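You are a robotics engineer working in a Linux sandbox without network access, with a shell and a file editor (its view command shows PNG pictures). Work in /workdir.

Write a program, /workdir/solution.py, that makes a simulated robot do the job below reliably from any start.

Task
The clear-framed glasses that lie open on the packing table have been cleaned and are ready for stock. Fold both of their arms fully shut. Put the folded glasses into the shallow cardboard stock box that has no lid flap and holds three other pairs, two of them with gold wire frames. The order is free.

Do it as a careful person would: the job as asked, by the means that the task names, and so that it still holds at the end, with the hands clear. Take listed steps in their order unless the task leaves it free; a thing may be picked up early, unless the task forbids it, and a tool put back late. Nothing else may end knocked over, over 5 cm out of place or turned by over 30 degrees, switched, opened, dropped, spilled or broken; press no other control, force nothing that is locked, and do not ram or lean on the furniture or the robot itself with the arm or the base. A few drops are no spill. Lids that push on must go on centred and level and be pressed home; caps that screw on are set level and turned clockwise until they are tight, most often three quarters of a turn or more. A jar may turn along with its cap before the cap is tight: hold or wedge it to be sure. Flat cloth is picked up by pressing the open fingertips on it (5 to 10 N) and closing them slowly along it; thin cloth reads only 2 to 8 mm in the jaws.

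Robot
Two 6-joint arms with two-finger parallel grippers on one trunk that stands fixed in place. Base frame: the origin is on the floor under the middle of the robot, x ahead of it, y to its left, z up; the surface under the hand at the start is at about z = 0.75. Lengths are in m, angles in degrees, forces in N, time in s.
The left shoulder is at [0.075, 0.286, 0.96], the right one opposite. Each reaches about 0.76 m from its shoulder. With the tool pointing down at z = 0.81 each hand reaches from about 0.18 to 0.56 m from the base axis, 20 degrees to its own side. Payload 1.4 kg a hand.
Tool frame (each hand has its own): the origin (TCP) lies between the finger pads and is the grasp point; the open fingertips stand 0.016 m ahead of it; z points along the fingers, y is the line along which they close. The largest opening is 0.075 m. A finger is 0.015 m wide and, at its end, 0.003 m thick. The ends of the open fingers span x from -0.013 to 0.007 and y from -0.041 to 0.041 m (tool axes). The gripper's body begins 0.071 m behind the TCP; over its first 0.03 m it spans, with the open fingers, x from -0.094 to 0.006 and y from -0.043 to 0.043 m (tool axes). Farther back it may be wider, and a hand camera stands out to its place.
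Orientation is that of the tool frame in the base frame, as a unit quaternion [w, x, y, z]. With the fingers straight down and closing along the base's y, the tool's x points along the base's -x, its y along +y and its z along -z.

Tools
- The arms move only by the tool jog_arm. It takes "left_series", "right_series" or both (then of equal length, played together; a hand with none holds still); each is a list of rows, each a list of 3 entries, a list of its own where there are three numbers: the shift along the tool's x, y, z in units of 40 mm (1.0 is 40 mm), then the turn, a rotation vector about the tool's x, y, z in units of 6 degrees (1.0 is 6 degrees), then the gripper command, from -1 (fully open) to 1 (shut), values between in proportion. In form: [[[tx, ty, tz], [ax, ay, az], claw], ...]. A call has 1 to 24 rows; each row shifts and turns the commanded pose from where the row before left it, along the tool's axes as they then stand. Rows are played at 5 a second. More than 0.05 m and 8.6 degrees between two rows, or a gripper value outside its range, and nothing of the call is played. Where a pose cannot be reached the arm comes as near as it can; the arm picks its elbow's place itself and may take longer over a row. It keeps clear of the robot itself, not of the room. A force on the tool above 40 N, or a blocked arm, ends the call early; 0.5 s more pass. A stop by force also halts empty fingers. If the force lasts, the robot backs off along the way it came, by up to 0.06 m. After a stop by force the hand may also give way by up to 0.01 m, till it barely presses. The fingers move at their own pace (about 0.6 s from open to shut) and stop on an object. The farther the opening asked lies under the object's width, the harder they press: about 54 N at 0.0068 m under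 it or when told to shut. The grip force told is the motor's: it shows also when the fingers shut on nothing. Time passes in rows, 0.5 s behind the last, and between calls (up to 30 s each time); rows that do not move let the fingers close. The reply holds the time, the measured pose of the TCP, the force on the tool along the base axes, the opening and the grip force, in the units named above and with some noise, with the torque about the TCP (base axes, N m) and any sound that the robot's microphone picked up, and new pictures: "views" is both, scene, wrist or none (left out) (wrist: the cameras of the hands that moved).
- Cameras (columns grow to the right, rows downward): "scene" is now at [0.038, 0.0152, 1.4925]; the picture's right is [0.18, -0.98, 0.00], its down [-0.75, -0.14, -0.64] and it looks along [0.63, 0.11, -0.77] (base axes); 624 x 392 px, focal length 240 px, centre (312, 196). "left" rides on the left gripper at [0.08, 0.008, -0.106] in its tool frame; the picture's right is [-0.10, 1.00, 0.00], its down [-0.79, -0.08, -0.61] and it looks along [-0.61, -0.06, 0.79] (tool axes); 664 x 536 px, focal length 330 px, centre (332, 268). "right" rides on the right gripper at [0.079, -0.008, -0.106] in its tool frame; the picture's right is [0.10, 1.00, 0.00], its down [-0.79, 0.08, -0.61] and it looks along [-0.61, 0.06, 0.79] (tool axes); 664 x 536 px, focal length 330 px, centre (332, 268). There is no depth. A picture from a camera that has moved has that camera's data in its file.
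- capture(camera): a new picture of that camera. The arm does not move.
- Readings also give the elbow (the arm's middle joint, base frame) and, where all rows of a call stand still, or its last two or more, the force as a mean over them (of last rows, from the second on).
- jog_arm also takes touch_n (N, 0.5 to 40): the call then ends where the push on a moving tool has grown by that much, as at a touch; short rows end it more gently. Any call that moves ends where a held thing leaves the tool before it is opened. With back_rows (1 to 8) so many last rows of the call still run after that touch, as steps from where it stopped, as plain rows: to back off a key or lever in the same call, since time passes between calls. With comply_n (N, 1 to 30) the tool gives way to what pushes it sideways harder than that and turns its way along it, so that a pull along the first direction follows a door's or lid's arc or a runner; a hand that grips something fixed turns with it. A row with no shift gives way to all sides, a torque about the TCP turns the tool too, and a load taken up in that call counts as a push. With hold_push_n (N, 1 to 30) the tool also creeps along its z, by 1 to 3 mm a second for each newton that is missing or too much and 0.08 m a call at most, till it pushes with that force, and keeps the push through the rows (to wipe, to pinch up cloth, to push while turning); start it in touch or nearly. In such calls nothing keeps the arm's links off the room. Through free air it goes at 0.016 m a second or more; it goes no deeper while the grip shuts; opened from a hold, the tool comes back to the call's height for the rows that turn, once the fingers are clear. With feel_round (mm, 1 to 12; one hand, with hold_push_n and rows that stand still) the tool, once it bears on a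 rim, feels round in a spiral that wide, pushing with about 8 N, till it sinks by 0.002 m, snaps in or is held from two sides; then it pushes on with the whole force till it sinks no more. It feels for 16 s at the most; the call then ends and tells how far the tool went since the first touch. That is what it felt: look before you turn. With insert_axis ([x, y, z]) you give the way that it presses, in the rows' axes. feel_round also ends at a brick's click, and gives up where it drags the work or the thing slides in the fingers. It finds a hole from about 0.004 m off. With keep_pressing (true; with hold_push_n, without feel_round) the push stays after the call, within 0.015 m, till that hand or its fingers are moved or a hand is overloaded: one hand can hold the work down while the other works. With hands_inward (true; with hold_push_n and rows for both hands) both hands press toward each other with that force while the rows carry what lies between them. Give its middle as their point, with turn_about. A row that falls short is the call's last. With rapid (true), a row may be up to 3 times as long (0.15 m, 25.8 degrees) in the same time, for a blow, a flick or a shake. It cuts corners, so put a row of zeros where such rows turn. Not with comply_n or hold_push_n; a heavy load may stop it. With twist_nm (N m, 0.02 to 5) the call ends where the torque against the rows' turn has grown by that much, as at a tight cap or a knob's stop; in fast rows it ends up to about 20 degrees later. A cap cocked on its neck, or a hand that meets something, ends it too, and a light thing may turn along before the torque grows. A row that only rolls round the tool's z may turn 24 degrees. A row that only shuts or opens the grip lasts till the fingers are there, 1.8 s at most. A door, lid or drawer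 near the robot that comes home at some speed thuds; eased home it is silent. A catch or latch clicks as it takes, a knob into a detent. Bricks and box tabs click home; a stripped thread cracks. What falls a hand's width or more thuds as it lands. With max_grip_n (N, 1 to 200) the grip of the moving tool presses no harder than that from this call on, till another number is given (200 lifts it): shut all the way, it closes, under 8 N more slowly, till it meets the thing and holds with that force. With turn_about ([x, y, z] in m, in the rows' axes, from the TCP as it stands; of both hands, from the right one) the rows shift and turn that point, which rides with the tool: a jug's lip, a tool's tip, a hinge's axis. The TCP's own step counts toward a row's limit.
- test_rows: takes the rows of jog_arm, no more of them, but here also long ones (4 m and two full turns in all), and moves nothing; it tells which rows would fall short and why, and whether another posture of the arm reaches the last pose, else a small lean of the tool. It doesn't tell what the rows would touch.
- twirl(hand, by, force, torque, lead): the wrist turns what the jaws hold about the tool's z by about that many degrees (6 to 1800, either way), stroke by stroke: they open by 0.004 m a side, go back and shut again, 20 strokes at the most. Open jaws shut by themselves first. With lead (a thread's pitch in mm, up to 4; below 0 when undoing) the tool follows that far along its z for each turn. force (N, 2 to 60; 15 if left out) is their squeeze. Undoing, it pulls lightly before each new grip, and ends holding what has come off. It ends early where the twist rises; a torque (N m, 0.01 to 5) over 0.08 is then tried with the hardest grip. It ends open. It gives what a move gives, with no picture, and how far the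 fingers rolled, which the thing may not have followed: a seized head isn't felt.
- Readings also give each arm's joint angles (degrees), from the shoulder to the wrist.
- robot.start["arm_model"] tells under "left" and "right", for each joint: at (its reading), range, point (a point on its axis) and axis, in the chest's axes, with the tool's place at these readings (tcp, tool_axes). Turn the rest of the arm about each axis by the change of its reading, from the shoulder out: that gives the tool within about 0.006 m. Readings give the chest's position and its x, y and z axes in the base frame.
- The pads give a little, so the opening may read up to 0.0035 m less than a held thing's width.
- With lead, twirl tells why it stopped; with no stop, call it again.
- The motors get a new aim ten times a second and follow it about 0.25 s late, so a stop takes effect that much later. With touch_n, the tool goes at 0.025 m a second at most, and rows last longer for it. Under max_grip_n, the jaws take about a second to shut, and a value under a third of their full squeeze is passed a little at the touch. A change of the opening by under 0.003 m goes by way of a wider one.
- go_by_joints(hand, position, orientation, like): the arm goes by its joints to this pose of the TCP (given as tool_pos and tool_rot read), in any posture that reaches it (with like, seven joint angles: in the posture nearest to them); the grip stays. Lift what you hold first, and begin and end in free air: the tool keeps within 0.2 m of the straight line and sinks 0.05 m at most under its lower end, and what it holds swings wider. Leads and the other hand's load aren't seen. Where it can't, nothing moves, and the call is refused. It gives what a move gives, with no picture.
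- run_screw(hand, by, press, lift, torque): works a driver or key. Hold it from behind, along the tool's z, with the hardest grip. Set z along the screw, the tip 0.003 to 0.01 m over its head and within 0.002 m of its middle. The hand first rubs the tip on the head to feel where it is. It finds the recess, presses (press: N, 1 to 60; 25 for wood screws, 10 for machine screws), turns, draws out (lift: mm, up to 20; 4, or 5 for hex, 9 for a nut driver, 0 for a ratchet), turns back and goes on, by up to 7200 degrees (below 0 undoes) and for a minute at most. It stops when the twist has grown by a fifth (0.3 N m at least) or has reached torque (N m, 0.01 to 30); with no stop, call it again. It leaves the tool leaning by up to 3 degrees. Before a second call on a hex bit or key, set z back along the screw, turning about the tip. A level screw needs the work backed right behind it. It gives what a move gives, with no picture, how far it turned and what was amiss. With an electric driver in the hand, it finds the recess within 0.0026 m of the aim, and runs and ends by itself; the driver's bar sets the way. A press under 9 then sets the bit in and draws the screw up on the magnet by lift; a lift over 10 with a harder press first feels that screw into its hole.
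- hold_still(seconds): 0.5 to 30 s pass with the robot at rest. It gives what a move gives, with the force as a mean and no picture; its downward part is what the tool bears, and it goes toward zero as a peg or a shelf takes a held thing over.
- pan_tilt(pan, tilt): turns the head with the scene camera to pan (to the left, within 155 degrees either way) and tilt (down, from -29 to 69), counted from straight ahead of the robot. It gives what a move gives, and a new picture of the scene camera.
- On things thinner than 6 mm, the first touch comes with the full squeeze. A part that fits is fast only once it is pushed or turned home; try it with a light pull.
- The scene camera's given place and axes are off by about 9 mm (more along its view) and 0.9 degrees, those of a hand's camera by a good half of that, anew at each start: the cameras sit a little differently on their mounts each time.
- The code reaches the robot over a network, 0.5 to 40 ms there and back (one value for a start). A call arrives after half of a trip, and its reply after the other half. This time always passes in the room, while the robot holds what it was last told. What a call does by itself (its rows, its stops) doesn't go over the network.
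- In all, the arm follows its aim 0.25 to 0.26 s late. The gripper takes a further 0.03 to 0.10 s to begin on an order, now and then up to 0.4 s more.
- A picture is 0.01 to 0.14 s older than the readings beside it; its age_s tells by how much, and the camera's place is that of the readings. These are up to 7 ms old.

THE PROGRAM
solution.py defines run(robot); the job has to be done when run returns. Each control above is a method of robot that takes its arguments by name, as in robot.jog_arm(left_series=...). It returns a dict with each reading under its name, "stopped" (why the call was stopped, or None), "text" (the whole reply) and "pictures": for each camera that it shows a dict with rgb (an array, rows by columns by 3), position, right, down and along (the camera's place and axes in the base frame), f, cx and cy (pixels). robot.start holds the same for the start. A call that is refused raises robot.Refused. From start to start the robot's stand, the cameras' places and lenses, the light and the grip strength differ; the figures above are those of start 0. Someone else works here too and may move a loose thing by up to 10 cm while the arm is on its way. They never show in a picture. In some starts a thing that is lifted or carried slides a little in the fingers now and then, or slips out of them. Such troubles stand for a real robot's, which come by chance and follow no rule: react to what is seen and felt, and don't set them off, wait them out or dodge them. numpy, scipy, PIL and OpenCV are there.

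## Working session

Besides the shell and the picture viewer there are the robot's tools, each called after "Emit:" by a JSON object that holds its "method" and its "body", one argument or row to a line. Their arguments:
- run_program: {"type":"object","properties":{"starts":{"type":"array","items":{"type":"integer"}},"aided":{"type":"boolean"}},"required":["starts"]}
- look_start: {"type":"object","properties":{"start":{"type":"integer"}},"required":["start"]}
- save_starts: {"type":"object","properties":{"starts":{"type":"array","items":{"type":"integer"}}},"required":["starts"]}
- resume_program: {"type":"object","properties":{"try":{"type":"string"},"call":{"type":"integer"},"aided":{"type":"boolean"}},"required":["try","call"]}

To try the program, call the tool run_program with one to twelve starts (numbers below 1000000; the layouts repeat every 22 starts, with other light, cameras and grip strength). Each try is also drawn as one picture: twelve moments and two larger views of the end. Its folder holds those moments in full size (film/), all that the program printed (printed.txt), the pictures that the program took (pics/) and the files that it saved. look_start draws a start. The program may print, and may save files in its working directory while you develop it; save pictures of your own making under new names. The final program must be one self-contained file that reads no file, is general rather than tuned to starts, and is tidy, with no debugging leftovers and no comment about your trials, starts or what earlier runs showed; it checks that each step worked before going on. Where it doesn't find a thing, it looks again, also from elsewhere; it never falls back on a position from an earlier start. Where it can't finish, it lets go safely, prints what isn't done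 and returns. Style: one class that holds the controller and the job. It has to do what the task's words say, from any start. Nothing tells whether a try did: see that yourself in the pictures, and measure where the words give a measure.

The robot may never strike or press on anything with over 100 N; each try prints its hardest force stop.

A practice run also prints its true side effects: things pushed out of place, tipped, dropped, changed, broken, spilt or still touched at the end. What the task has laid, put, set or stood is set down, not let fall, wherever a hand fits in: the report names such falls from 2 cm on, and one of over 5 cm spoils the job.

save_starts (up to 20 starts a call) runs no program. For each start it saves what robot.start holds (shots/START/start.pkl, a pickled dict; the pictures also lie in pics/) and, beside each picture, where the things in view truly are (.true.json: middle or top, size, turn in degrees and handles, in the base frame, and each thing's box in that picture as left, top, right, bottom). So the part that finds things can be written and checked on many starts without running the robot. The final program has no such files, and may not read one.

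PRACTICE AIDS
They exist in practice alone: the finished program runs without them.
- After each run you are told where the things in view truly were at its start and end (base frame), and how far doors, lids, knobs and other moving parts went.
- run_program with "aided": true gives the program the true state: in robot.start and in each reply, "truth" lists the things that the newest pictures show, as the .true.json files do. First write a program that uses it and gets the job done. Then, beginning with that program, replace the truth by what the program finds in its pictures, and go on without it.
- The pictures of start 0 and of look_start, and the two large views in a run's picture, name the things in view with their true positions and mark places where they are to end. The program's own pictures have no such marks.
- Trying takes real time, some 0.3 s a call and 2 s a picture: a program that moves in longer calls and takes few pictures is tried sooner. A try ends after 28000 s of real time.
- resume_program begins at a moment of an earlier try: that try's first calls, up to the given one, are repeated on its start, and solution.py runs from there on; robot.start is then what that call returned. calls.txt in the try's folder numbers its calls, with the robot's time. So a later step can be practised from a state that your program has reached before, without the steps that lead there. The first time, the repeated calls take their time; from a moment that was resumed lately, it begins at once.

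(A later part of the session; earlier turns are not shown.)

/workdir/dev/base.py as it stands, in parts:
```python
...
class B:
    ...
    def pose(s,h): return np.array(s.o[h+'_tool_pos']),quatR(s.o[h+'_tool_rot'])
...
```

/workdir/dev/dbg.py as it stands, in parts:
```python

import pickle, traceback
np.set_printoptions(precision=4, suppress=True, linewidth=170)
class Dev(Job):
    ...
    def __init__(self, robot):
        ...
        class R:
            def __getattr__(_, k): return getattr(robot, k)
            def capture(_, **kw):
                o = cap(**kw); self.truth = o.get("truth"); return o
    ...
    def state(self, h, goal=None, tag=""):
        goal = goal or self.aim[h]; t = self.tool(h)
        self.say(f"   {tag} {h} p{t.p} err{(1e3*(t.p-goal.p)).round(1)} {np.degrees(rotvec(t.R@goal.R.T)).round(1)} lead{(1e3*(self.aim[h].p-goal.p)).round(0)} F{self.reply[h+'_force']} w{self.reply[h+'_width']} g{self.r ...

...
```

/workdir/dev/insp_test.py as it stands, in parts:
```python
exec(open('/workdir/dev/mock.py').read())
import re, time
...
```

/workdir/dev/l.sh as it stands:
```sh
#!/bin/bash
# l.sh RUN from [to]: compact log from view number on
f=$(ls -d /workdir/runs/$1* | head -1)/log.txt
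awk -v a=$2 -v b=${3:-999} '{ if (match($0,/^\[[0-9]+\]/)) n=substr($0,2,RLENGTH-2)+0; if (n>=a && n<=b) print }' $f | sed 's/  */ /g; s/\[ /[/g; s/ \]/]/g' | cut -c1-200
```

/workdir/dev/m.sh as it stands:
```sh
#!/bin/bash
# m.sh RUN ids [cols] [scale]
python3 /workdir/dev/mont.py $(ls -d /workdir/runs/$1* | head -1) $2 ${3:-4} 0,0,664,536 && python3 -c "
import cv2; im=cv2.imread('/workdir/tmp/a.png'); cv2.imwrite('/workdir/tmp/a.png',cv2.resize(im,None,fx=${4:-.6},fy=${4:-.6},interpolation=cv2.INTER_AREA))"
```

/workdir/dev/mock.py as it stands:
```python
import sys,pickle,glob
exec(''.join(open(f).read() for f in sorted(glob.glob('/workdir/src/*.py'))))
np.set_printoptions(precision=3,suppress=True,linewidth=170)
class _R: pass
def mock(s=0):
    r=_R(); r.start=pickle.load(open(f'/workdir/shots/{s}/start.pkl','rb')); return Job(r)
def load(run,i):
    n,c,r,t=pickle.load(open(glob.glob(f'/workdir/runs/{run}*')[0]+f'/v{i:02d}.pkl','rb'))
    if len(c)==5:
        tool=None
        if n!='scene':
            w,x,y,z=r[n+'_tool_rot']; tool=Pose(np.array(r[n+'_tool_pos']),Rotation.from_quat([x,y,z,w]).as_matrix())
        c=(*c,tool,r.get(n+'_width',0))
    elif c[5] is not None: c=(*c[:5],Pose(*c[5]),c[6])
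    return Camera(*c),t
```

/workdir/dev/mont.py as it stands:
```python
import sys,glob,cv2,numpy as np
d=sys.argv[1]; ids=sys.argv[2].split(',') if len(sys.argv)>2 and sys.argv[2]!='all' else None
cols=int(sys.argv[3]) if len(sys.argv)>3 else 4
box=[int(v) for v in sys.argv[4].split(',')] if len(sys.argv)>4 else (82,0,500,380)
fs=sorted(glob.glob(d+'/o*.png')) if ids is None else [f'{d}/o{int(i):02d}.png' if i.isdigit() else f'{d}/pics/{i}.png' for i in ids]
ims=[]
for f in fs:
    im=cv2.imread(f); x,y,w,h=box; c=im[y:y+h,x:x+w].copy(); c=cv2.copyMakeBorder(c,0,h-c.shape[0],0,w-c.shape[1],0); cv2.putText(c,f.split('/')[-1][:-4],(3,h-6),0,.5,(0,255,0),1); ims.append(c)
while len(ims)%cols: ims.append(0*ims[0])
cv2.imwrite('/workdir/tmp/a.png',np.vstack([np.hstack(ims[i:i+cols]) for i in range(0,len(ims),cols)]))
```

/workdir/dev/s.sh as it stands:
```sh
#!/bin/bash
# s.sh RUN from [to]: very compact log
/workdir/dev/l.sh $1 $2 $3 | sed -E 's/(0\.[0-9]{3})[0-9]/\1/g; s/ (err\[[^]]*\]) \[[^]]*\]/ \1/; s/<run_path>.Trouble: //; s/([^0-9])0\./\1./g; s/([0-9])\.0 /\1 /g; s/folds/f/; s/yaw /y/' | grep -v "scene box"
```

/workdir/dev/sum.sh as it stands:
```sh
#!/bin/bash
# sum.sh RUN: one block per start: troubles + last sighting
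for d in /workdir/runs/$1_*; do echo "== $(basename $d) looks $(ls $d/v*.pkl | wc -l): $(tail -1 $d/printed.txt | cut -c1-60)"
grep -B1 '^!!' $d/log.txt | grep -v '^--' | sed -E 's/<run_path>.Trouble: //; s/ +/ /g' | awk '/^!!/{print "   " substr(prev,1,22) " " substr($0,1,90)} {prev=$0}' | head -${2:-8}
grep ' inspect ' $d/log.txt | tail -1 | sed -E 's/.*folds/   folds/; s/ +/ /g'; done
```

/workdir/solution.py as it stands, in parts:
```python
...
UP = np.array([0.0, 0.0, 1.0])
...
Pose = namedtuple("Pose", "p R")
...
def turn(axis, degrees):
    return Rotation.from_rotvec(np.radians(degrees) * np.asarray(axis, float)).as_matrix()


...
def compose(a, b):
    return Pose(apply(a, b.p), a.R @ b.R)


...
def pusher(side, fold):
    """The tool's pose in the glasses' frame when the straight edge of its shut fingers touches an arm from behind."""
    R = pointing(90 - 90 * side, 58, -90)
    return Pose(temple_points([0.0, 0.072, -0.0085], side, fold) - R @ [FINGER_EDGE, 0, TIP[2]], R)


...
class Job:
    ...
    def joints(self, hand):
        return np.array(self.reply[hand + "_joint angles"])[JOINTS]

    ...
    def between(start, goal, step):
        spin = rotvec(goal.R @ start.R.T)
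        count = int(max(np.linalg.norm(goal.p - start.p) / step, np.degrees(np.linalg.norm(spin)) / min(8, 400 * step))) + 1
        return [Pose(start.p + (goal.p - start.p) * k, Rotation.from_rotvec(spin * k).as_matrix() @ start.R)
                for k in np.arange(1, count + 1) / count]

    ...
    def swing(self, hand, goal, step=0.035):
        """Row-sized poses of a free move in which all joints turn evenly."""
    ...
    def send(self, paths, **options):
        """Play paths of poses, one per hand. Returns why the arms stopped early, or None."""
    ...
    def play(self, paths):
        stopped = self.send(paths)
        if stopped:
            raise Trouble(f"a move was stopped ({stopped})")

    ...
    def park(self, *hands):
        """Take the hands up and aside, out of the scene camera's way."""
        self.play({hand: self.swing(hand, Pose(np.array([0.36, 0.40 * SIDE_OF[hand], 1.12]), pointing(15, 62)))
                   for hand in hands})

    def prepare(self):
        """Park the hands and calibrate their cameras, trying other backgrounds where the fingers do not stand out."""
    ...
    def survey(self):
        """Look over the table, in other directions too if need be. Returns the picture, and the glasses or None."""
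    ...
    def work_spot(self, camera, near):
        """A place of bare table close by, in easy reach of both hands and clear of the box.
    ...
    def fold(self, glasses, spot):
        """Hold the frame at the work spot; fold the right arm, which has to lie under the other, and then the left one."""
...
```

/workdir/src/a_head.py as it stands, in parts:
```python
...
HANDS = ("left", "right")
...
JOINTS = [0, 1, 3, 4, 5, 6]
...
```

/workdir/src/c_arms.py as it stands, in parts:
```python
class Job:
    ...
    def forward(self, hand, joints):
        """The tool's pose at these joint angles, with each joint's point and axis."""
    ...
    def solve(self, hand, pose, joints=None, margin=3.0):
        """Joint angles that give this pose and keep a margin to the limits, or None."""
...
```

```bash
cd /workdir
cp -r src keep/src_030; dev/sum.sh 030 | cut -c1-110 | grep -v "^== .*start1[0235]"; dev/s.sh 030_start14 46 56 | sed -E 's/z\[[^]]*\] //' | cut -c1-150; dev/s.sh 030_start11 0 400 | grep -B2 '!!' | grep '^\[' | sed -E 's/z\[[^]]*\] //' | cut -c1-130
```

```text
 folds[84.8 87.1] sup[1. 1. 1.] 81 | G[0.583, 0.132, 0.782] y-51.0 t18 l=85.0 r=87.6
== 030_start11 looks 81: The glasses are folded and lie in the stock box.
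    left p[ 0.386 -0.1046 !! a move was stopped (stopped in row 1 (left hand): the held thing left the tool; t
   [53] left box p[0.6573 !! the left camera has lost the stock box
    left p[ 0.3853 -0.101 !! a move was stopped (stopped in row 2 (left hand): the held thing left the tool; t
   [63] t350.3 left p[ 0. !! the left camera has lost the glasses
    left p[0.3526 0.0143  !! a move was stopped (stopped in row 3 (left hand): the held thing left the tool; t
 folds[88. 90.3] sup[0.86 1. 0.88] 68 | G[0.618, 0.097, 0.782] y-51.0 t18 l=85.0 r=87.6
 folds[88. 83.7] sup[1. 0.96 1. ] 68 | G[0.658, 0.066, 0.783] y-49.0 t14 l=85.0 r=87.7
 folds[85.7 81.3] sup[0.77 1. 1. ] 66 | G[0.652, 0.139, 0.782] y-47.0 t18 l=85.0 r=87.6
== 030_start14 looks 49: The glasses are folded and lie in the stock box.
    left p[0.5569 0.1727  !! something holds the left hand back
 folds[84.3 86.9] sup[1. 1. 1.] 82 | G[0.575, 0.131, 0.778] y-36.0 t41 l=85.0 r=87.6
 folds[83.8 85.4] sup[1. 1. 1.] 78 | G[0.618, 0.105, 0.782] y-45.0 t22 l=85.0 r=87.7
[46] t261.1 scene [12, 43, 10, 23] p[.763 .167 .753] y134.8 x.01 f[61.8 47.9] sup[.98 .29 .42] 43 | G[.575, .131, .778] y-36 t41 l=85 r=87.6
[47] t270.1 scene [12, 25, 4, 6] p[.664 .261 .754] y127.3 x-.02 f[48. 11.3] sup[.48 .17 .92] 25 | G[.575, .131, .778] y-36 t41 l=85 r=87.6
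[48] t278.2 scene [12, 34, 0, 16] p[.674 .255 .754] y134.9 x-.06 f[-2.4 5.9] sup[.65 .29 .88] 34 | G[.575, .131, .778] y-36 t41 l=85 r=87.6
[49] left box p[.627 .157 .746] y-46.7 sup .97 | [[.623, .156, .753]]
[49] t288.7 inspect p[.588 .141 .778] y144.6 x.11 f[84.3 86.9] sup[1. 1. 1.] 82 | G[.575, .131, .778] y-36 t41 l=85 r=87.6
[43] t195.5 left p[.416 -.125 .755] y124.9 x.15 f[88. 88.2] sup[1. .88 1.] 58 | G[.4, -.139, .763] y-51 t5 l=85 r=87.6
[53] t260.2 left p[.625 .125 .816] y131.6 x.05 f[84.6 87.8] sup[1. 1. 1.] 66 | G[.612, .119, .83] y-44 t2 l=84.5 r=87.4
[53] left box p[.657 .123 .739] y-48.2 sup .60 | [[.658, .121, .753]]
[60] t318 left p[.415 -.128 .769] y120.6 x.14 f[85.1 88.2] sup[1. 1. 1.] 60 | G[.396, -.142, .778] y-56 t5 l=84.9 r=87.6
[63] t350.3 left p[.411 -.078 .752] y117.2 x.17 f[88. 84.4] sup[.22 .38 .5] -10 | G[.357, -.022, .763] y-66 t5 l=85 r=87.7
[70] t390 left p[.376 -.013 .764] y110 x.14 f[84.4 87.9] sup[1. 1. 1.] 68 | G[.357, -.021, .776] y-66 t5 l=84.9 r=87.6
```

```bash
cd /workdir && dev/s.sh 030_start14 42 45 | sed -E 's/z\[[^]]*\] //' | cut -c1-150; grep -E "^n4[45] " runs/030_start14/moves.txt | head -9 | sed -E 's/ +/ /g; s/(0\.[0-9]{3})[0-9]/\1/g' | cut -c1-190;  dev/m.sh 030_start14 44,45 2 .6; cp tmp/a.png tmp/b.png; dev/m.sh 030_start11 52,53 2 .6; python3 -c "
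import cv2,numpy as np; cv2.imwrite('/workdir/tmp/a.png',np.hstack([cv2.imread('/workdir/tmp/b.png'),cv2.imread('/workdir/tmp/a.png')]))"
```

```text
[42] t220.1 left p[.434 -.112 .767] y134.6 x.05 f[85.1 88.3] sup[1. 1. 1.] 62 | G[.428, -.112, .763] y-44 t5 l=85 r=87.6
 left p[.400 -.093 .801] err[3.2 1.6 .9] lead[4. -8. 6.] F[.9, -.1, -.4] w.046 g11.8 
[43] t226.4 left p[.437 -.110 .782] y134.6 x.04 f[85. 87.9] sup[1. 1. 1.] 65 | G[.432, -.11, .778] y-44 t4 l=84.8 r=87.5
 left p[.398 -.094 .858] err[-2. -.1 -2.] lead[-2. -11. 1.] F[-3.8, 4.6, -1.9] w.046 g11.6 
[44] t232.3 left p[.433 -.111 .839] y134.3 x.05 f[84.4 88.1] sup[1. 1. 1.] 62 | G[.429, -.112, .835] y-44 t4 l=84.6 r=87.4
 left p[.483 .244 .859] err[.3 -.1 -1.] lead[10. -11. 10.] F[-1.9, .3, 1.8] w.046 g12.3 
[45] t244.8 left p[.520 .226 .840] y135.4 x.02 f[84.5 87.8] sup[1. 1. 1.] 61 | G[.51, .22, .846] y-43 t2 l=84.3 r=87.3
[45] left box p[.627 .155 .749] y-46.2 sup .91 | [[.623, .156, .753]]
 left p[.556 .172 .838] err[.1 -1.1 -4.1] lead[8. -13. 10.] F[-7.7, 1.7, -.3] w.046 g12 
!! something holds the left hand back
 left p[.556 .172 .838] err[159.2 267.2 -36.4] lead[167. 255. -22.] F[-5.9, 1.3, .3] w.046 g11.6 
 jaws left p[.556 .172 .838] err[-8.1 12.2 -14.2] lead[. . .] F[-5.5, 1.0, -1.2] w.062 g.1 
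n44 t233.6 left aim[ 0.414 -0.036 0.863] tool[ 0.411 -0.028 0.854] d[-2.6 7.8 -8.6] rot[-0.9 2.5 1.8] F[6.9, -7.2, -0.9] q[42.5 33.3 93. 23.3 87.8 -2.1]
n44 t234.7 left aim[0.428 0.019 0.863] tool[0.423 0.028 0.851] d[ -4.2 8.9 -11.8] rot[-0.8 2.8 2.2] F[5.7, -4.9, -1.4] q[ 35.4 28.4 101.4 20.4 84.4 -7.7]
n44 t235.9 left aim[0.441 0.076 0.861] tool[0.436 0.086 0.847] d[ -5.2 9.6 -13.8] rot[-0.9 2.5 2.1] F[4.6, -3.1, -0.4] q[ 27.3 25.1 107.4 18.4 80.3 -14.7]
n44 t237.0 left aim[0.451 0.134 0.861] tool[0.446 0.143 0.847] d[ -4.7 8.6 -14.3] rot[-1.2 2.2 1.9] F[1.6, -0.3, 0.0] q[ 18.7 23.1 110.1 19.6 75.8 -22.2]
n44 t238.3 left aim[0.473 0.188 0.864] tool[0.464 0.198 0.852] d[ -9.8 10.4 -11.3] rot[-1.2 1.8 2. ] F[-6.9, 0.9, -0.7] q[ 9.8 23.1 108.8 22.3 71.8 -29.5]
n44 t239.4 left aim[0.494 0.244 0.870] tool[0.483 0.255 0.854 ] d[-10.7 10.9 -16.1] rot[-1.1 1.8 2.2] F[-7.9, -2.2, 0.3] q[ 1. 25.2 105.3 25.1 68.1 -37.5]
n44 t240.2 left aim[0.493 0.232 0.880] tool[0.481 0.244 0.855] d[-11.9 11.5 -25.4] rot[-1.7 3. 2.1] F[3.1, 0.4, -3.2] q[ 2.5 25.1 105.1 25.5 68.1 -37.5]
n44 t240.9 left aim[0.494 0.232 0.886] tool[0.483 0.243 0.863] d[-10.6 10.8 -22.7] rot[-1.6 2.7 1.9] F[2.6, 0.7, -1.8] q[ 3. 24.1 104.7 26.1 69.2 -37.4]
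n44 t241.6 left aim[0.479 0.234 0.853] tool[0.471 0.243 0.843] d[-7.7 8.5 -9.7] rot[-1.9 1.2 1.9] F[1.4, 1.0, 2.2] q[ 3.1 25. 107.8 24. 69.1 -37.3]
```

View /workdir/tmp/a.png

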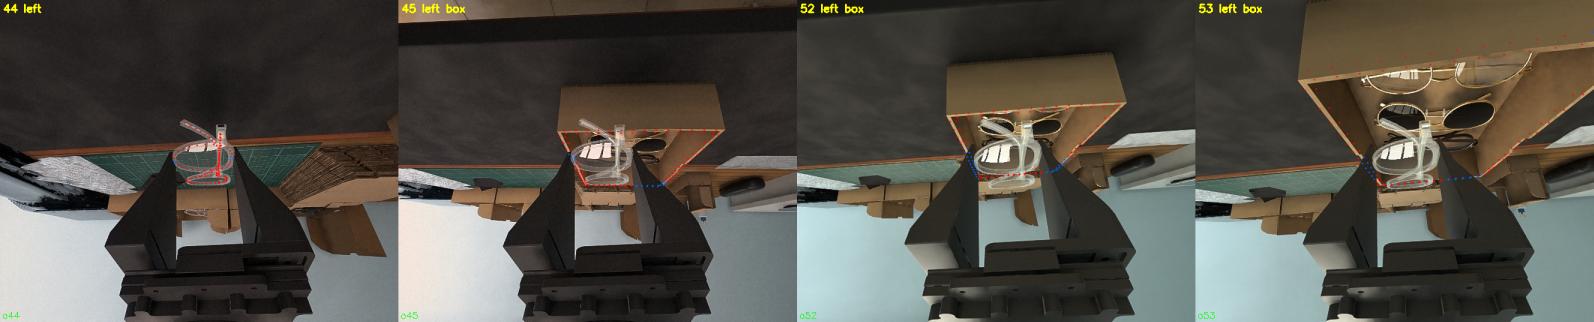

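```bash
cd /workdir && cat > /tmp/t1.py <<'E'
exec(open('/workdir/dev/mock.py').read())
import re
j=mock(0)
for run in sorted(glob.glob('/workdir/runs/03[0]*')+glob.glob('/workdir/runs/029*')):
    out=[]
    for hand in HANDS:
        D=[]
        for l in open(run+'/moves.txt'):
            if f' {hand} ' not in l: continue
            v=[np.array(x.replace(',',' ').split(),float) for x in re.findall(r'\[(.*?)\]',l)]
            aim,tool,d,rot,F,q=v
            P,pts,ax=j.forward(hand,q)
            J=np.vstack([np.cross(ax,P.p-pts).T,ax.T]); D.append(np.r_[np.degrees(np.linalg.solve(J,np.r_[-d/1e3,-np.radians(rot)])),np.linalg.norm(F)])
        D=np.abs(D); out.append(str(np.median(D,axis=0).round(1))+' max'+str(D.max(axis=0).round(1)))
    print(run[-7:],' | '.join(out).replace('  ',' ').replace('  ',' '))
E
python3 /tmp/t1.py
```

```text
_start4 [0.2 0.7 0.5 0.4 0.3 0.2 4.6] max[ 0.4 1.9 1.4 1.9 0.8 0.6 14.6] | [0.1 0.8 0.3 0.2 0.3 0.2 4.9] max[ 0.3 1.9 1.2 0.8 0.7 0.6 12.9]
_start6 [0.2 0.7 0.4 0.5 0.3 0.3 3.9] max[0.5 1.7 1.1 1.9 1. 0.7 8.7] | [0.1 0.8 0.3 0.4 0.2 0.2 4. ] max[ 0.4 1.5 0.8 1. 0.6 0.6 10.5]
_start7 [0.2 0.8 0.7 0.3 0.3 0.2 4.7] max[ 0.4 1.6 1.8 1.2 0.6 0.7 12.4] | [0.1 0.8 0.3 0.3 0.3 0.3 4.1] max[ 0.3 1.2 0.8 0.7 0.8 0.6 10.6]
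_start9 [0.2 0.6 0.4 0.3 0.3 0.3 4.3] max[ 0.6 1.6 1.1 3.8 0.8 0.6 10.4] | [0.2 0.8 0.3 0.3 0.3 0.3 3.6] max[0.5 1.5 1.2 0.8 0.8 0.7 9.4]
start10 [0.2 0.8 0.6 0.3 0.2 0.3 4.2] max[0.6 1.6 2.3 2.5 0.6 0.8 9.6] | [0.2 0.8 0.4 0.3 0.3 0.2 4.4] max[ 0.6 1.2 1.3 1.3 0.7 0.9 10.9]
start11 [0.2 0.8 0.4 0.3 0.2 0.2 3.8] max[ 0.5 1.8 1.1 1.1 0.8 0.6 14. ] | [0.1 0.8 0.3 0.1 0.2 0.2 3.6] max[ 0.3 1.7 0.9 0.7 0.7 0.5 10.8]
start12 [0.2 0.6 0.5 0.5 0.3 0.3 4.4] max[ 0.4 1.4 1. 4.1 0.8 0.6 11.6] | [0.2 0.8 0.4 0.4 0.4 0.4 4.3] max[ 0.5 1.3 1.1 1.9 1. 0.7 13.6]
start13 [0.2 0.7 0.5 0.4 0.3 0.2 4.6] max[ 0.4 1.5 1.1 3.7 0.8 0.7 12.9] | [0.2 0.8 0.5 0.4 0.3 0.2 4.4] max[ 0.5 1.5 1. 0.9 0.8 0.6 13.5]
start14 [1. 0.9 1.8 1.1 1.5 1.8 4.3] max[ 2.2 1.9 4.4 3. 2.6 3.4 10. ] | [0.2 0.7 0.4 0.5 0.3 0.3 4. ] max[0.4 1.5 0.9 0.9 0.5 0.8 9.8]
start15 [0.2 0.7 0.5 0.3 0.2 0.3 4.4] max[ 0.4 1.4 1.1 3.1 0.7 0.6 12.5] | [0.1 0.8 0.4 0.3 0.4 0.2 4.1] max[ 0.3 1.3 1. 1. 0.6 0.6 12. ]
```

```bash
cd /workdir && grep " left " runs/030_start14/moves.txt | sed -E 's/ +/ /g; s/aim\[.*\] d\[/d[/' | awk 'NR<=3 || NR%9==0' | cut -c1-150 | head -12; grep -i -m3 -E "short|reach|stopp" runs/030_start14/calls.txt; ls runs/030_start14 | grep -v -E "^[ov][0-9]"; python3 - <<'E'
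import pickle,glob
for f in sorted(glob.glob('/workdir/runs/030_start14/v*.pkl'))[:1]:
    n,c,r,t=pickle.load(open(f,'rb')); print(r['text'][:600]); print(list(r))
E
```

```text
n10 t46.7 left d[2.9 0. 2.4] rot[-0.1 -0.3 0.3] F[0.9, -0.7, 0.9] q[ 45.5 7.5 124.4 7.7 89.5 -0.3]
n12 t52.1 left d[-1.1 -1.8 3.7] rot[-0.1 -0.3 -0.8] F[0.0, 0.1, 2.7] q[ 29.9 14.1 140.9 -29.2 86.5 77.1]
n13 t54.5 left d[-1.3 0.8 1.1] rot[-0.1 -0.3 -0.1] F[-5.2, 2.9, 2.0] q[ 29.8 21.2 134.7 -28.1 87.2 77.7]
n15 t63.0 left d[-2.4 0.7 0.6] rot[-0.1 0.2 -0.3] F[-2.6, 3.3, 3.1] q[ 37.1 35.5 132.1 -38.9 90.5 81.3]
n20 t80.1 left d[-1.8 1.6 -7.2] rot[ 0.5 0.8 -0.1] F[0.7, -0.8, -2.3] q[ 45.7 8.5 125.2 6.9 89.2 -0.4]
n24 t95.0 left d[ 0.4 -0.2 7. ] rot[-2.2 1.7 1.9] F[-0.2, -0.1, 2.1] q[ 71.9 41.5 121.8 -31.4 115.9 -75.7]
n25 t103.9 left d[-2.4 5.5 0. ] rot[-1.6 2.1 1.9] F[-1.4, 1.0, 0.8] q[ 62. 38.6 127. -37.3 108.5 -82.9]
n28 t115.0 left d[ -5.4 17.6 -24.9] rot[1.6 4.2 2.4] F[0.3, 0.7, -4.3] q[ 56.1 45.4 113.1 -30. 104.4 -86.6]
n38 t190.1 left d[ -3.2 13.1 -17.2] rot[-0.1 3.6 2.2] F[-0.2, -0.3, -4.0] q[50.1 45.3 78.9 27. 94.6 3.6]
n39 t198.5 left d[-3.8 6.5 -0.1] rot[-1.9 2.5 1.5] F[-5.9, 5.7, 0.6] q[49.8 47.7 81.2 22.7 95.8 2.6]
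n40 t206.9 left d[-2.5 7.7 -3.9] rot[-1.4 2.2 1.4] F[-1.7, 2.1, -0.6] q[51.6 49. 81.8 19.8 96.6 4. ]
n41 t214.6 left d[1.9 1.3 4.7] rot[-2.3 1.3 1.9] F[-0.3, 0.5, 2.9] q[50.8 48.4 85.7 18. 92.6 3.5]
calls.txt
film
film.png
log.txt
moves.txt
pics
printed.txt
solution.py
t: 5.7
left_tool_pos: [0.3611, 0.4002, 1.119]
left_tool_rot: [0.506, -0.115, 0.853, 0.066]
left_force: [1.6, 0.4, 3.0]
left_mean force: [1.57, 0.11, 2.47]
left_wrist_torque: [-0.04, 0.06, 0.01]
left_width: 0.075
left_grasp_force: 0.0
left_joint angles: [-20.6, -29.5, 0.0, 114.0, 34.3, 85.2, -2.3]
left_elbow: [-0.043, 0.261, 1.19]
right_tool_pos: [0.3618, -0.3997, 1.1186]
right_tool_rot: [0.507, -0.11, 0.852, 0.069]
right_force: [1.1, -0.9, 2.0]
right_mean force: [1.83, -0.45, 1.96]
right_wrist_torque: [-0.01, 0.07, -0.05]
right_width: 0.075
right_grasp_force: 0.1
right_joint angles: [-36.3, -2
['stopped', 'text', 't', 'left_tool_pos', 'left_tool_rot', 'left_force', 'left_mean force', 'left_wrist_torque', 'left_width', 'left_grasp_force', 'left_joint angles', 'left_elbow', 'right_tool_pos', 'right_tool_rot', 'right_force', 'right_mean force', 'right_wrist_torque', 'right_width', 'right_grasp_force', 'right_joint angles', 'right_elbow', 'chest position', 'chest axes', 'head pan, tilt', 'truth']
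```

```bash
cd /workdir && grep " left " runs/030_start14/moves.txt | grep -E "^n2[1-3] " | sed -E 's/ +/ /g; s/aim\[.*\] d\[/d[/; s/F\[[^]]*\]//' | cut -c1-150 | tail -5; python3 - <<'E'
exec(open('/workdir/dev/mock.py').read())
j=mock(0); a=j.robot.start['arm_model']['left']; print(np.array(a['range'])[JOINTS].tolist())
E
```

```text
n23 t88.8 left d[-0.4 6.8 3.4] rot[-1.5 1.8 2.2]  q[ 72. 35.6 119.9 -25.3 117.1 -76. ]
n23 t89.6 left d[ 0.6 8.3 -5.9] rot[-0.7 2.3 2.1]  q[ 72.2 34.4 119.7 -23.5 116.9 -76. ]
n23 t90.3 left d[1.7 7.2 0.3] rot[-0.9 2. 1.7]  q[ 72.3 34.5 119.6 -23.8 117. -73. ]
n23 t91.0 left d[1.4 5.5 3.2] rot[-1.8 2.3 1.8]  q[ 72.5 35. 119.4 -23.9 117. -74.8]
n23 t91.7 left d[2.8 0.7 7.2] rot[-2.5 2.2 1.7]  q[ 72.5 35.5 119.5 -24.1 117.2 -75.7]
[[-148.0, 173.0], [-88.0, 118.0], [2.0, 175.0], [-88.0, 88.0], [2.0, 178.0], [-118.0, 118.0]]
```

```bash
cd /workdir && grep " left " runs/030_start14/moves.txt | grep -E "^n2[1-3] " | sed -E 's/ +/ /g; s/F\[[^]]*\]//' | cut -c1-170 | head -4; awk '$2>80 && $2<89' runs/030_start14/calls.txt; python3 - <<'E'
p='/workdir/dev/dbg.py'; s=open(p).read()
s=s.replace('''            def capture(_, **kw):''','''            def jog_arm(_, **kw):
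                o = robot.jog_arm(**kw)
                odd = [l for l in o["text"].split("\\n") if not re.match(r"(t|left_.*|right_.*|chest .*|head .*): [-\\[0-9]", l)]
                if odd: open("texts.txt", "a").write(f"n{self.n} t{o['t']} stopped={o['stopped']} {odd}\\n")
                return o
            def capture(_, **kw):''').replace("import pickle, traceback","import pickle, re, traceback")
open(p,'w').write(s)
E
cat > dev/e10.py <<'E'

def go(j):
    j.prepare(); camera, glasses = j.survey()
    j.confirm_shut = lambda p: 1/0
    j.fold(glasses, j.work_spot(camera, glasses.pose.p))
E
cat src/*.py dev/dbg.py dev/e10.py > solution.py
```

```text
n22 t85.6 left aim[ 0.2886 -0.0995 0.8423] tool[ 0.2895 -0.0973 0.8474] d[0.9 2.2 5.1] rot[-1.9 2.4 1.8]  q[ 75.4 30.2 123.7 -19.6 121.6 -69.7]
n23 t88.0 left aim[ 0.31 -0.119 0.836] tool[ 0.3088 -0.1122 0.8392] d[-1.2 6.8 3.2] rot[-1.4 2.1 2. ]  q[ 72.8 34.1 121.2 -23.8 118. -74.1]
n23 t88.8 left aim[ 0.3161 -0.1257 0.834 ] tool[ 0.3157 -0.1189 0.8374] d[-0.4 6.8 3.4] rot[-1.5 1.8 2.2]  q[ 72. 35.6 119.9 -25.3 117.1 -76. ]
n23 t89.6 left aim[ 0.3132 -0.1278 0.8494] tool[ 0.3138 -0.1195 0.8435] d[ 0.6 8.3 -5.9] rot[-0.7 2.3 2.1]  q[ 72.2 34.4 119.7 -23.5 116.9 -76. ]
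77 80.1 s jog_arm
78 81.2 s hold_still
79 81.2 s capture
80 82.5 s hold_still
81 82.5 s capture
82 85.6 s jog_arm
83 86.7 s hold_still
84 86.7 s capture
85 88.0 s jog_arm
86 88.8 s jog_arm
```

Emit:
{"method": "run_program", "body": {
  "starts": [14],
  "aided": true
}}

```text
start 14: the program ran to its end; ended at 121 s after 128 calls; force stops 0; side effects: clear glasses is still touched; picture: runs/031_start14/film.png
truly, at the start (base frame, m): right temple arm middle [0.489, 0.003, 0.758], turned to 0.5 degrees (shut 88.0, open 0.0); left temple arm middle [0.406, -0.093, 0.757], turned to 4.0 degrees (shut 85.0, open 0.0); clear glasses middle [0.498, -0.089, 0.773], turned -129.0 degrees; left stock box top [0.623, 0.156, 0.753], turned -135.0 degrees; gold wire glasses middle [0.565, 0.214, 0.766], turned -133.0 degrees; left temple arm middle [0.57, 0.204, 0.755], turned to 85.0 degrees (shut 85.0, open 0.0); right temple arm middle [0.576, 0.212, 0.761], turned to 87.6 degrees (shut 88.0, open 0.0); gold pilot sunglasses middle [0.615, 0.165, 0.766], turned -137.0 degrees; left stock box middle [0.623, 0.156, 0.779], turned -135.0 degrees; clear plastic bag middle [0.406, -0.458, 0.753], its own corners [[0.356, -0.358, 0.755], [0.298, -0.429, 0.751], [0.461, -0.562, 0.751], [0.519, -0.491, 0.755]], 100% lying open; brown oval glasses middle [0.664, 0.115, 0.766], turned -135.0 degrees; clear plastic bag middle [0.388, -0.479, 0.758], its own corners [[0.327, -0.385, 0.759], [0.277, -0.462, 0.762], [0.452, -0.576, 0.753], [0.503, -0.5, 0.759]], 100% lying open; clear plastic bag middle [0.39, -0.48, 0.755], its own corners [[0.316, -0.397, 0.754], [0.28, -0.48, 0.764], [0.47, -0.566, 0.753], [0.507, -0.482, 0.759]], 100% lying open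; left temple arm middle [0.668, 0.106, 0.755], turned to 85.0 degrees (shut 85.0, open 0.0); cutting mat middle [0.597, -0.335, 0.751], turned -135.0 degrees; right temple arm middle [0.674, 0.113, 0.761], turned to 87.6 degrees (shut 88.0, open 0.0)
truly, at the end (base frame, m): right temple arm middle [0.447, -0.087, 0.784], turned to 87.7 degrees (shut 88.0, open 0.0); left temple arm middle [0.436, -0.091, 0.784], turned to 85.0 degrees (shut 85.0, open 0.0); clear glasses middle [0.448, -0.096, 0.791], turned -133.0 degrees; left stock box top [0.623, 0.156, 0.753], turned -135.0 degrees; cutting mat middle [0.597, -0.335, 0.751], turned -135.0 degrees; corner tab middle [0.712, -0.052, 0.804], turned to 0.0 degrees (shut 0.0, open 90.0); corner tab middle [0.714, -0.051, 0.807], turned to 5.0 degrees (shut 0.0, open 90.0); left temple arm middle [0.668, 0.106, 0.755], turned to 85.0 degrees (shut 85.0, open 0.0); brown oval glasses middle [0.664, 0.115, 0.766], turned -135.0 degrees; gold wire glasses middle [0.565, 0.214, 0.766], turned -133.0 degrees; box near end wall middle [0.749, -0.022, 0.803], turned to 0.0 degrees (shut 0.0, open 90.0); black lens cloth middle [0.55, -0.411, 0.754], its own corners [[0.536, -0.321, 0.752], [0.557, -0.398, 0.753], [0.553, -0.494, 0.769], [0.558, -0.417, 0.753]], 73% lying open; box near end wall middle [0.751, -0.021, 0.806], turned to 3.0 degrees (shut 0.0, open 90.0); left temple arm middle [0.57, 0.204, 0.755], turned to 85.0 degrees (shut 85.0, open 0.0); left stock box middle [0.623, 0.156, 0.779], turned -135.0 degrees; gold pilot sunglasses middle [0.615, 0.165, 0.766], turned -137.0 degrees
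truly, parts that move: right temple arm turns from 88 (shut) to 0 (open) degrees: 0.5 at the start, 0.5 to 0.5 on the way, 0.5 at the end; left temple arm turns from 85 (shut) to 0 (open) degrees: 4 at the start, 4 to 4 on the way, 4 at the end; left temple arm turns from 85 (shut) to 0 (open) degrees: 85 at the start, 85 to 85 on the way, 85 at the end; right temple arm turns from 88 (shut) to 0 (open) degrees: 87.6 at the start, 87.6 to 87.6 on the way, 87.6 at the end; left temple arm turns from 85 (shut) to 0 (open) degrees: 85 at the start, 85 to 85 on the way, 85 at the end; right temple arm turns from 88 (shut) to 0 (open) degrees: 87.6 at the start, 87.6 to 87.6 on the way, 87.6 at the end; right temple arm turns from 88 (shut) to 0 (open) degrees: 0.5 at the start, 0.5 to 87.7 on the way, 87.7 at the end; left temple arm turns from 85 (shut) to 0 (open) degrees: 4 at the start, 4 to 4 on the way, 4 at the end
^^^^^^^^^^^^^^^^^^^^^^^^^^^^^^^^^^^^^^^^^^^^^^
  File "solution.py", line 917, in fold
    self.confirm_shut(glasses)
    ~~~~~~~~~~~~~~~~~^^^^^^^^^
  File "solution.py", line 1153, in <lambda>
    j.confirm_shut = lambda p: 1/0
                               ~^~
ZeroDivisionError: division by zero
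```

```bash
cd /workdir && wc -l runs/031*/texts.txt; sed -E 's/^n[0-9]+ t[0-9.]+ //' runs/031*/texts.txt | sed -E 's/[0-9.]+/N/g' | sort | uniq -c | sort -n | cut -c1-420 | head; grep " left " runs/031*/moves.txt | grep -E "^n2[1-3] " | sed -E 's/ +/ /g; s/F\[[^]]*\]//' | cut -c1-170 | head -4
```

```text
61 runs/031_start14/texts.txt
      2 stopped=None ["left joints allow a turn about the tool's z of: [N, -N]", "right joints allow a turn about the tool's z of: [N, -N]"]
     22 stopped=None ["right joints allow a turn about the tool's z of: [N, -N]"]
     37 stopped=None ["left joints allow a turn about the tool's z of: [N, -N]"]
n22 t88.1 left aim[ 0.2936 -0.1031 0.8446] tool[ 0.2941 -0.1027 0.8476] d[0.5 0.4 3. ] rot[-0.4 0.3 -0.1]  q[ 74.2 30.2 123.8 -21.2 118.5 -70.7]
n23 t90.4 left aim[ 0.316 -0.1182 0.8318] tool[ 0.3152 -0.1177 0.836 ] d[-0.8 0.5 4.2] rot[-0.6 -0.3 0.3]  q[ 71.4 34.7 118.9 -21.4 115.1 -72.4]
```

```bash
cd /workdir
sed -i 's/if not re.match(r"(t|left_/if "allow a turn" not in l and not re.match(r"(t|left_/' dev/dbg.py
cat > dev/e11.py <<'E'

def go(j):
    j.park("right")
    R = compose(Pose(np.zeros(3), turn(UP, 48) @ turn([1,0,0],10)), pusher(-1, 0)).R
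    j.play({"left": j.swing("left", Pose(np.array([0.36, -0.05, 0.88]), R))})
    for p in ([.32,-.08,.86],[.30,-.10,.845],[.28,-.10,.845],[.26,-.10,.845],[.24,-.10,.845],[.22,-.10,.845],[.20,-.10,.845],[.33,-.08,.86]):
        j.n += 1
        j.send({"left": j.between(j.aim["left"], Pose(np.array(p), R), 0.02)}); j.state("left", tag=str(p) + str(j.joints("left")))
E
cat src/*.py dev/dbg.py dev/e11.py > solution.py
```

```text
(no output)
```

Emit:
{"method": "run_program", "body": {
  "starts": [0],
  "aided": true
}}

```text
start 0: the program ran to its end; ended at 19 s after 11 calls; force stops 0; side effects: none; picture: runs/032_start0/film.png
truly, at the start (base frame, m): right temple arm middle [0.559, -0.068, 0.758], turned to 0.5 degrees (shut 88.0, open 0.0); left temple arm middle [0.477, -0.164, 0.757], turned to 4.0 degrees (shut 85.0, open 0.0); clear glasses middle [0.568, -0.16, 0.773], turned -129.0 degrees; left stock box top [0.694, 0.086, 0.753], turned -135.0 degrees; gold wire glasses middle [0.636, 0.144, 0.766], turned -133.0 degrees
truly, at the end (base frame, m): right temple arm middle [0.559, -0.068, 0.758], turned to 0.5 degrees (shut 88.0, open 0.0); left temple arm middle [0.477, -0.164, 0.757], turned to 4.0 degrees (shut 85.0, open 0.0); clear glasses middle [0.568, -0.16, 0.773], turned -129.0 degrees; left stock box top [0.694, 0.086, 0.753], turned -135.0 degrees; gold wire glasses middle [0.636, 0.144, 0.766], turned -133.0 degrees; left temple arm middle [0.64, 0.134, 0.755], turned to 85.0 degrees (shut 85.0, open 0.0); gold pilot sunglasses middle [0.686, 0.094, 0.766], turned -137.0 degrees; right temple arm middle [0.647, 0.141, 0.761], turned to 87.6 degrees (shut 88.0, open 0.0); left stock box middle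 [0.694, 0.086, 0.779], turned -135.0 degrees; brown oval glasses middle [0.735, 0.045, 0.766], turned -135.0 degrees; left temple arm middle [0.738, 0.035, 0.755], turned to 85.0 degrees (shut 85.0, open 0.0); right temple arm middle [0.745, 0.042, 0.761], turned to 87.6 degrees (shut 88.0, open 0.0); corner tab middle [0.783, -0.123, 0.804], turned to 0.0 degrees (shut 0.0, open 90.0); corner tab middle [0.785, -0.122, 0.807], turned to 5.0 degrees (shut 0.0, open 90.0); box near end wall middle [0.82, -0.093, 0.803], turned to 0.0 degrees (shut 0.0, open 90.0); box near end wall middle [0.822, -0.092, 0.806], turned to 3.0 degrees (shut 0.0, open 90.0)
truly, parts that move: right temple arm turns from 88 (shut) to 0 (open) degrees: 0.5 at the start, 0.5 to 0.5 on the way, 0.5 at the end; left temple arm turns from 85 (shut) to 0 (open) degrees: 4 at the start, 4 to 4 on the way, 4 at the end; right temple arm turns from 88 (shut) to 0 (open) degrees: 0.5 at the start, 0.5 to 0.5 on the way, 0.5 at the end; left temple arm turns from 85 (shut) to 0 (open) degrees: 4 at the start, 4 to 4 on the way, 4 at the end; left temple arm turns from 85 (shut) to 0 (open) degrees: 85 at the start, 85 to 85 on the way, 85 at the end; right temple arm turns from 88 (shut) to 0 (open) degrees: 87.6 at the start, 87.6 to 87.6 on the way, 87.6 at the end; left temple arm turns from 85 (shut) to 0 (open) degrees: 85 at the start, 85 to 85 on the way, 85 at the end; right temple arm turns from 88 (shut) to 0 (open) degrees: 87.6 at the start, 87.6 to 87.6 on the way, 87.6 at the end
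```

```bash
cd /workdir && sed -E 's/ +/ /g; s/lead.*//' runs/032*/log.txt | cut -c1-170; cut -c1-420 runs/032*/texts.txt | head -4
```

```text
 [0.32, -0.08, 0.86][ 67. 23.3 125.2 -13.1 108.1 -72.9] left p[ 0.3196 -0.0764 0.8599] err[-0.4 3.6 -0.1] [ 0.7 0.3 -0.2] 
 [0.3, -0.1, 0.845][ 70.9 27.7 122.4 -13.9 110.9 -69.8] left p[ 0.301 -0.0972 0.8455] err[1. 2.8 0.5] [ 0.6 0.2 -0.2] 
 [0.28, -0.1, 0.845][ 71.8 27.7 122.5 -13.9 111.5 -69.2] left p[ 0.2958 -0.0992 0.8462] err[15.8 0.8 1.2] [ 0.3 0.2 -0.2] 
 [0.26, -0.1, 0.845][ 71.8 27.7 122.5 -13.9 111.5 -69.2] left p[ 0.2958 -0.0993 0.8461] err[35.8 0.7 1.1] [ 0.3 0.2 -0.2] 
 [0.24, -0.1, 0.845][ 71.8 27.7 122.5 -13.9 111.5 -69.2] left p[ 0.2957 -0.0993 0.8461] err[55.7 0.7 1.1] [ 0.3 0.2 -0.2] 
 [0.22, -0.1, 0.845][ 71.8 27.7 122.5 -13.9 111.5 -69.2] left p[ 0.2957 -0.0993 0.8461] err[75.7 0.7 1.1] [ 0.3 0.2 -0.4] 
 [0.2, -0.1, 0.845][ 71.8 27.7 122.5 -13.9 111.5 -69.2] left p[ 0.2957 -0.0993 0.8461] err[95.7 0.7 1.1] [ 0.2 0. -0.3] 
 [0.33, -0.08, 0.86][ 53.9 31.8 111.4 -11.2 99.1 -82. ] left p[ 0.4234 -0.0805 0.8647] err[93.4 -0.5 4.7] [-0.4 -0.5 0.2] 
n3 t13.8 stopped=None ["left hand out of reach, approached as far as the arm can: row 1 (row 1: the arm would meet the robot's body; short by 0.014 m and 0.0 degrees)"]
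n4 t14.6 stopped=None ["left hand out of reach, approached as far as the arm can: row 1 (row 1: the arm would meet the robot's body; short by 0.01 m and 0.0 degrees)"]
n5 t15.3 stopped=None ["left hand out of reach, approached as far as the arm can: row 1 (row 1: the arm would meet the robot's body; short by 0.01 m and 0.0 degrees)"]
n6 t16.0 stopped=None ["left hand out of reach, approached as far as the arm can: row 1 (row 1: the arm would meet the robot's body; short by 0.02 m and 0.0 degrees)"]
```

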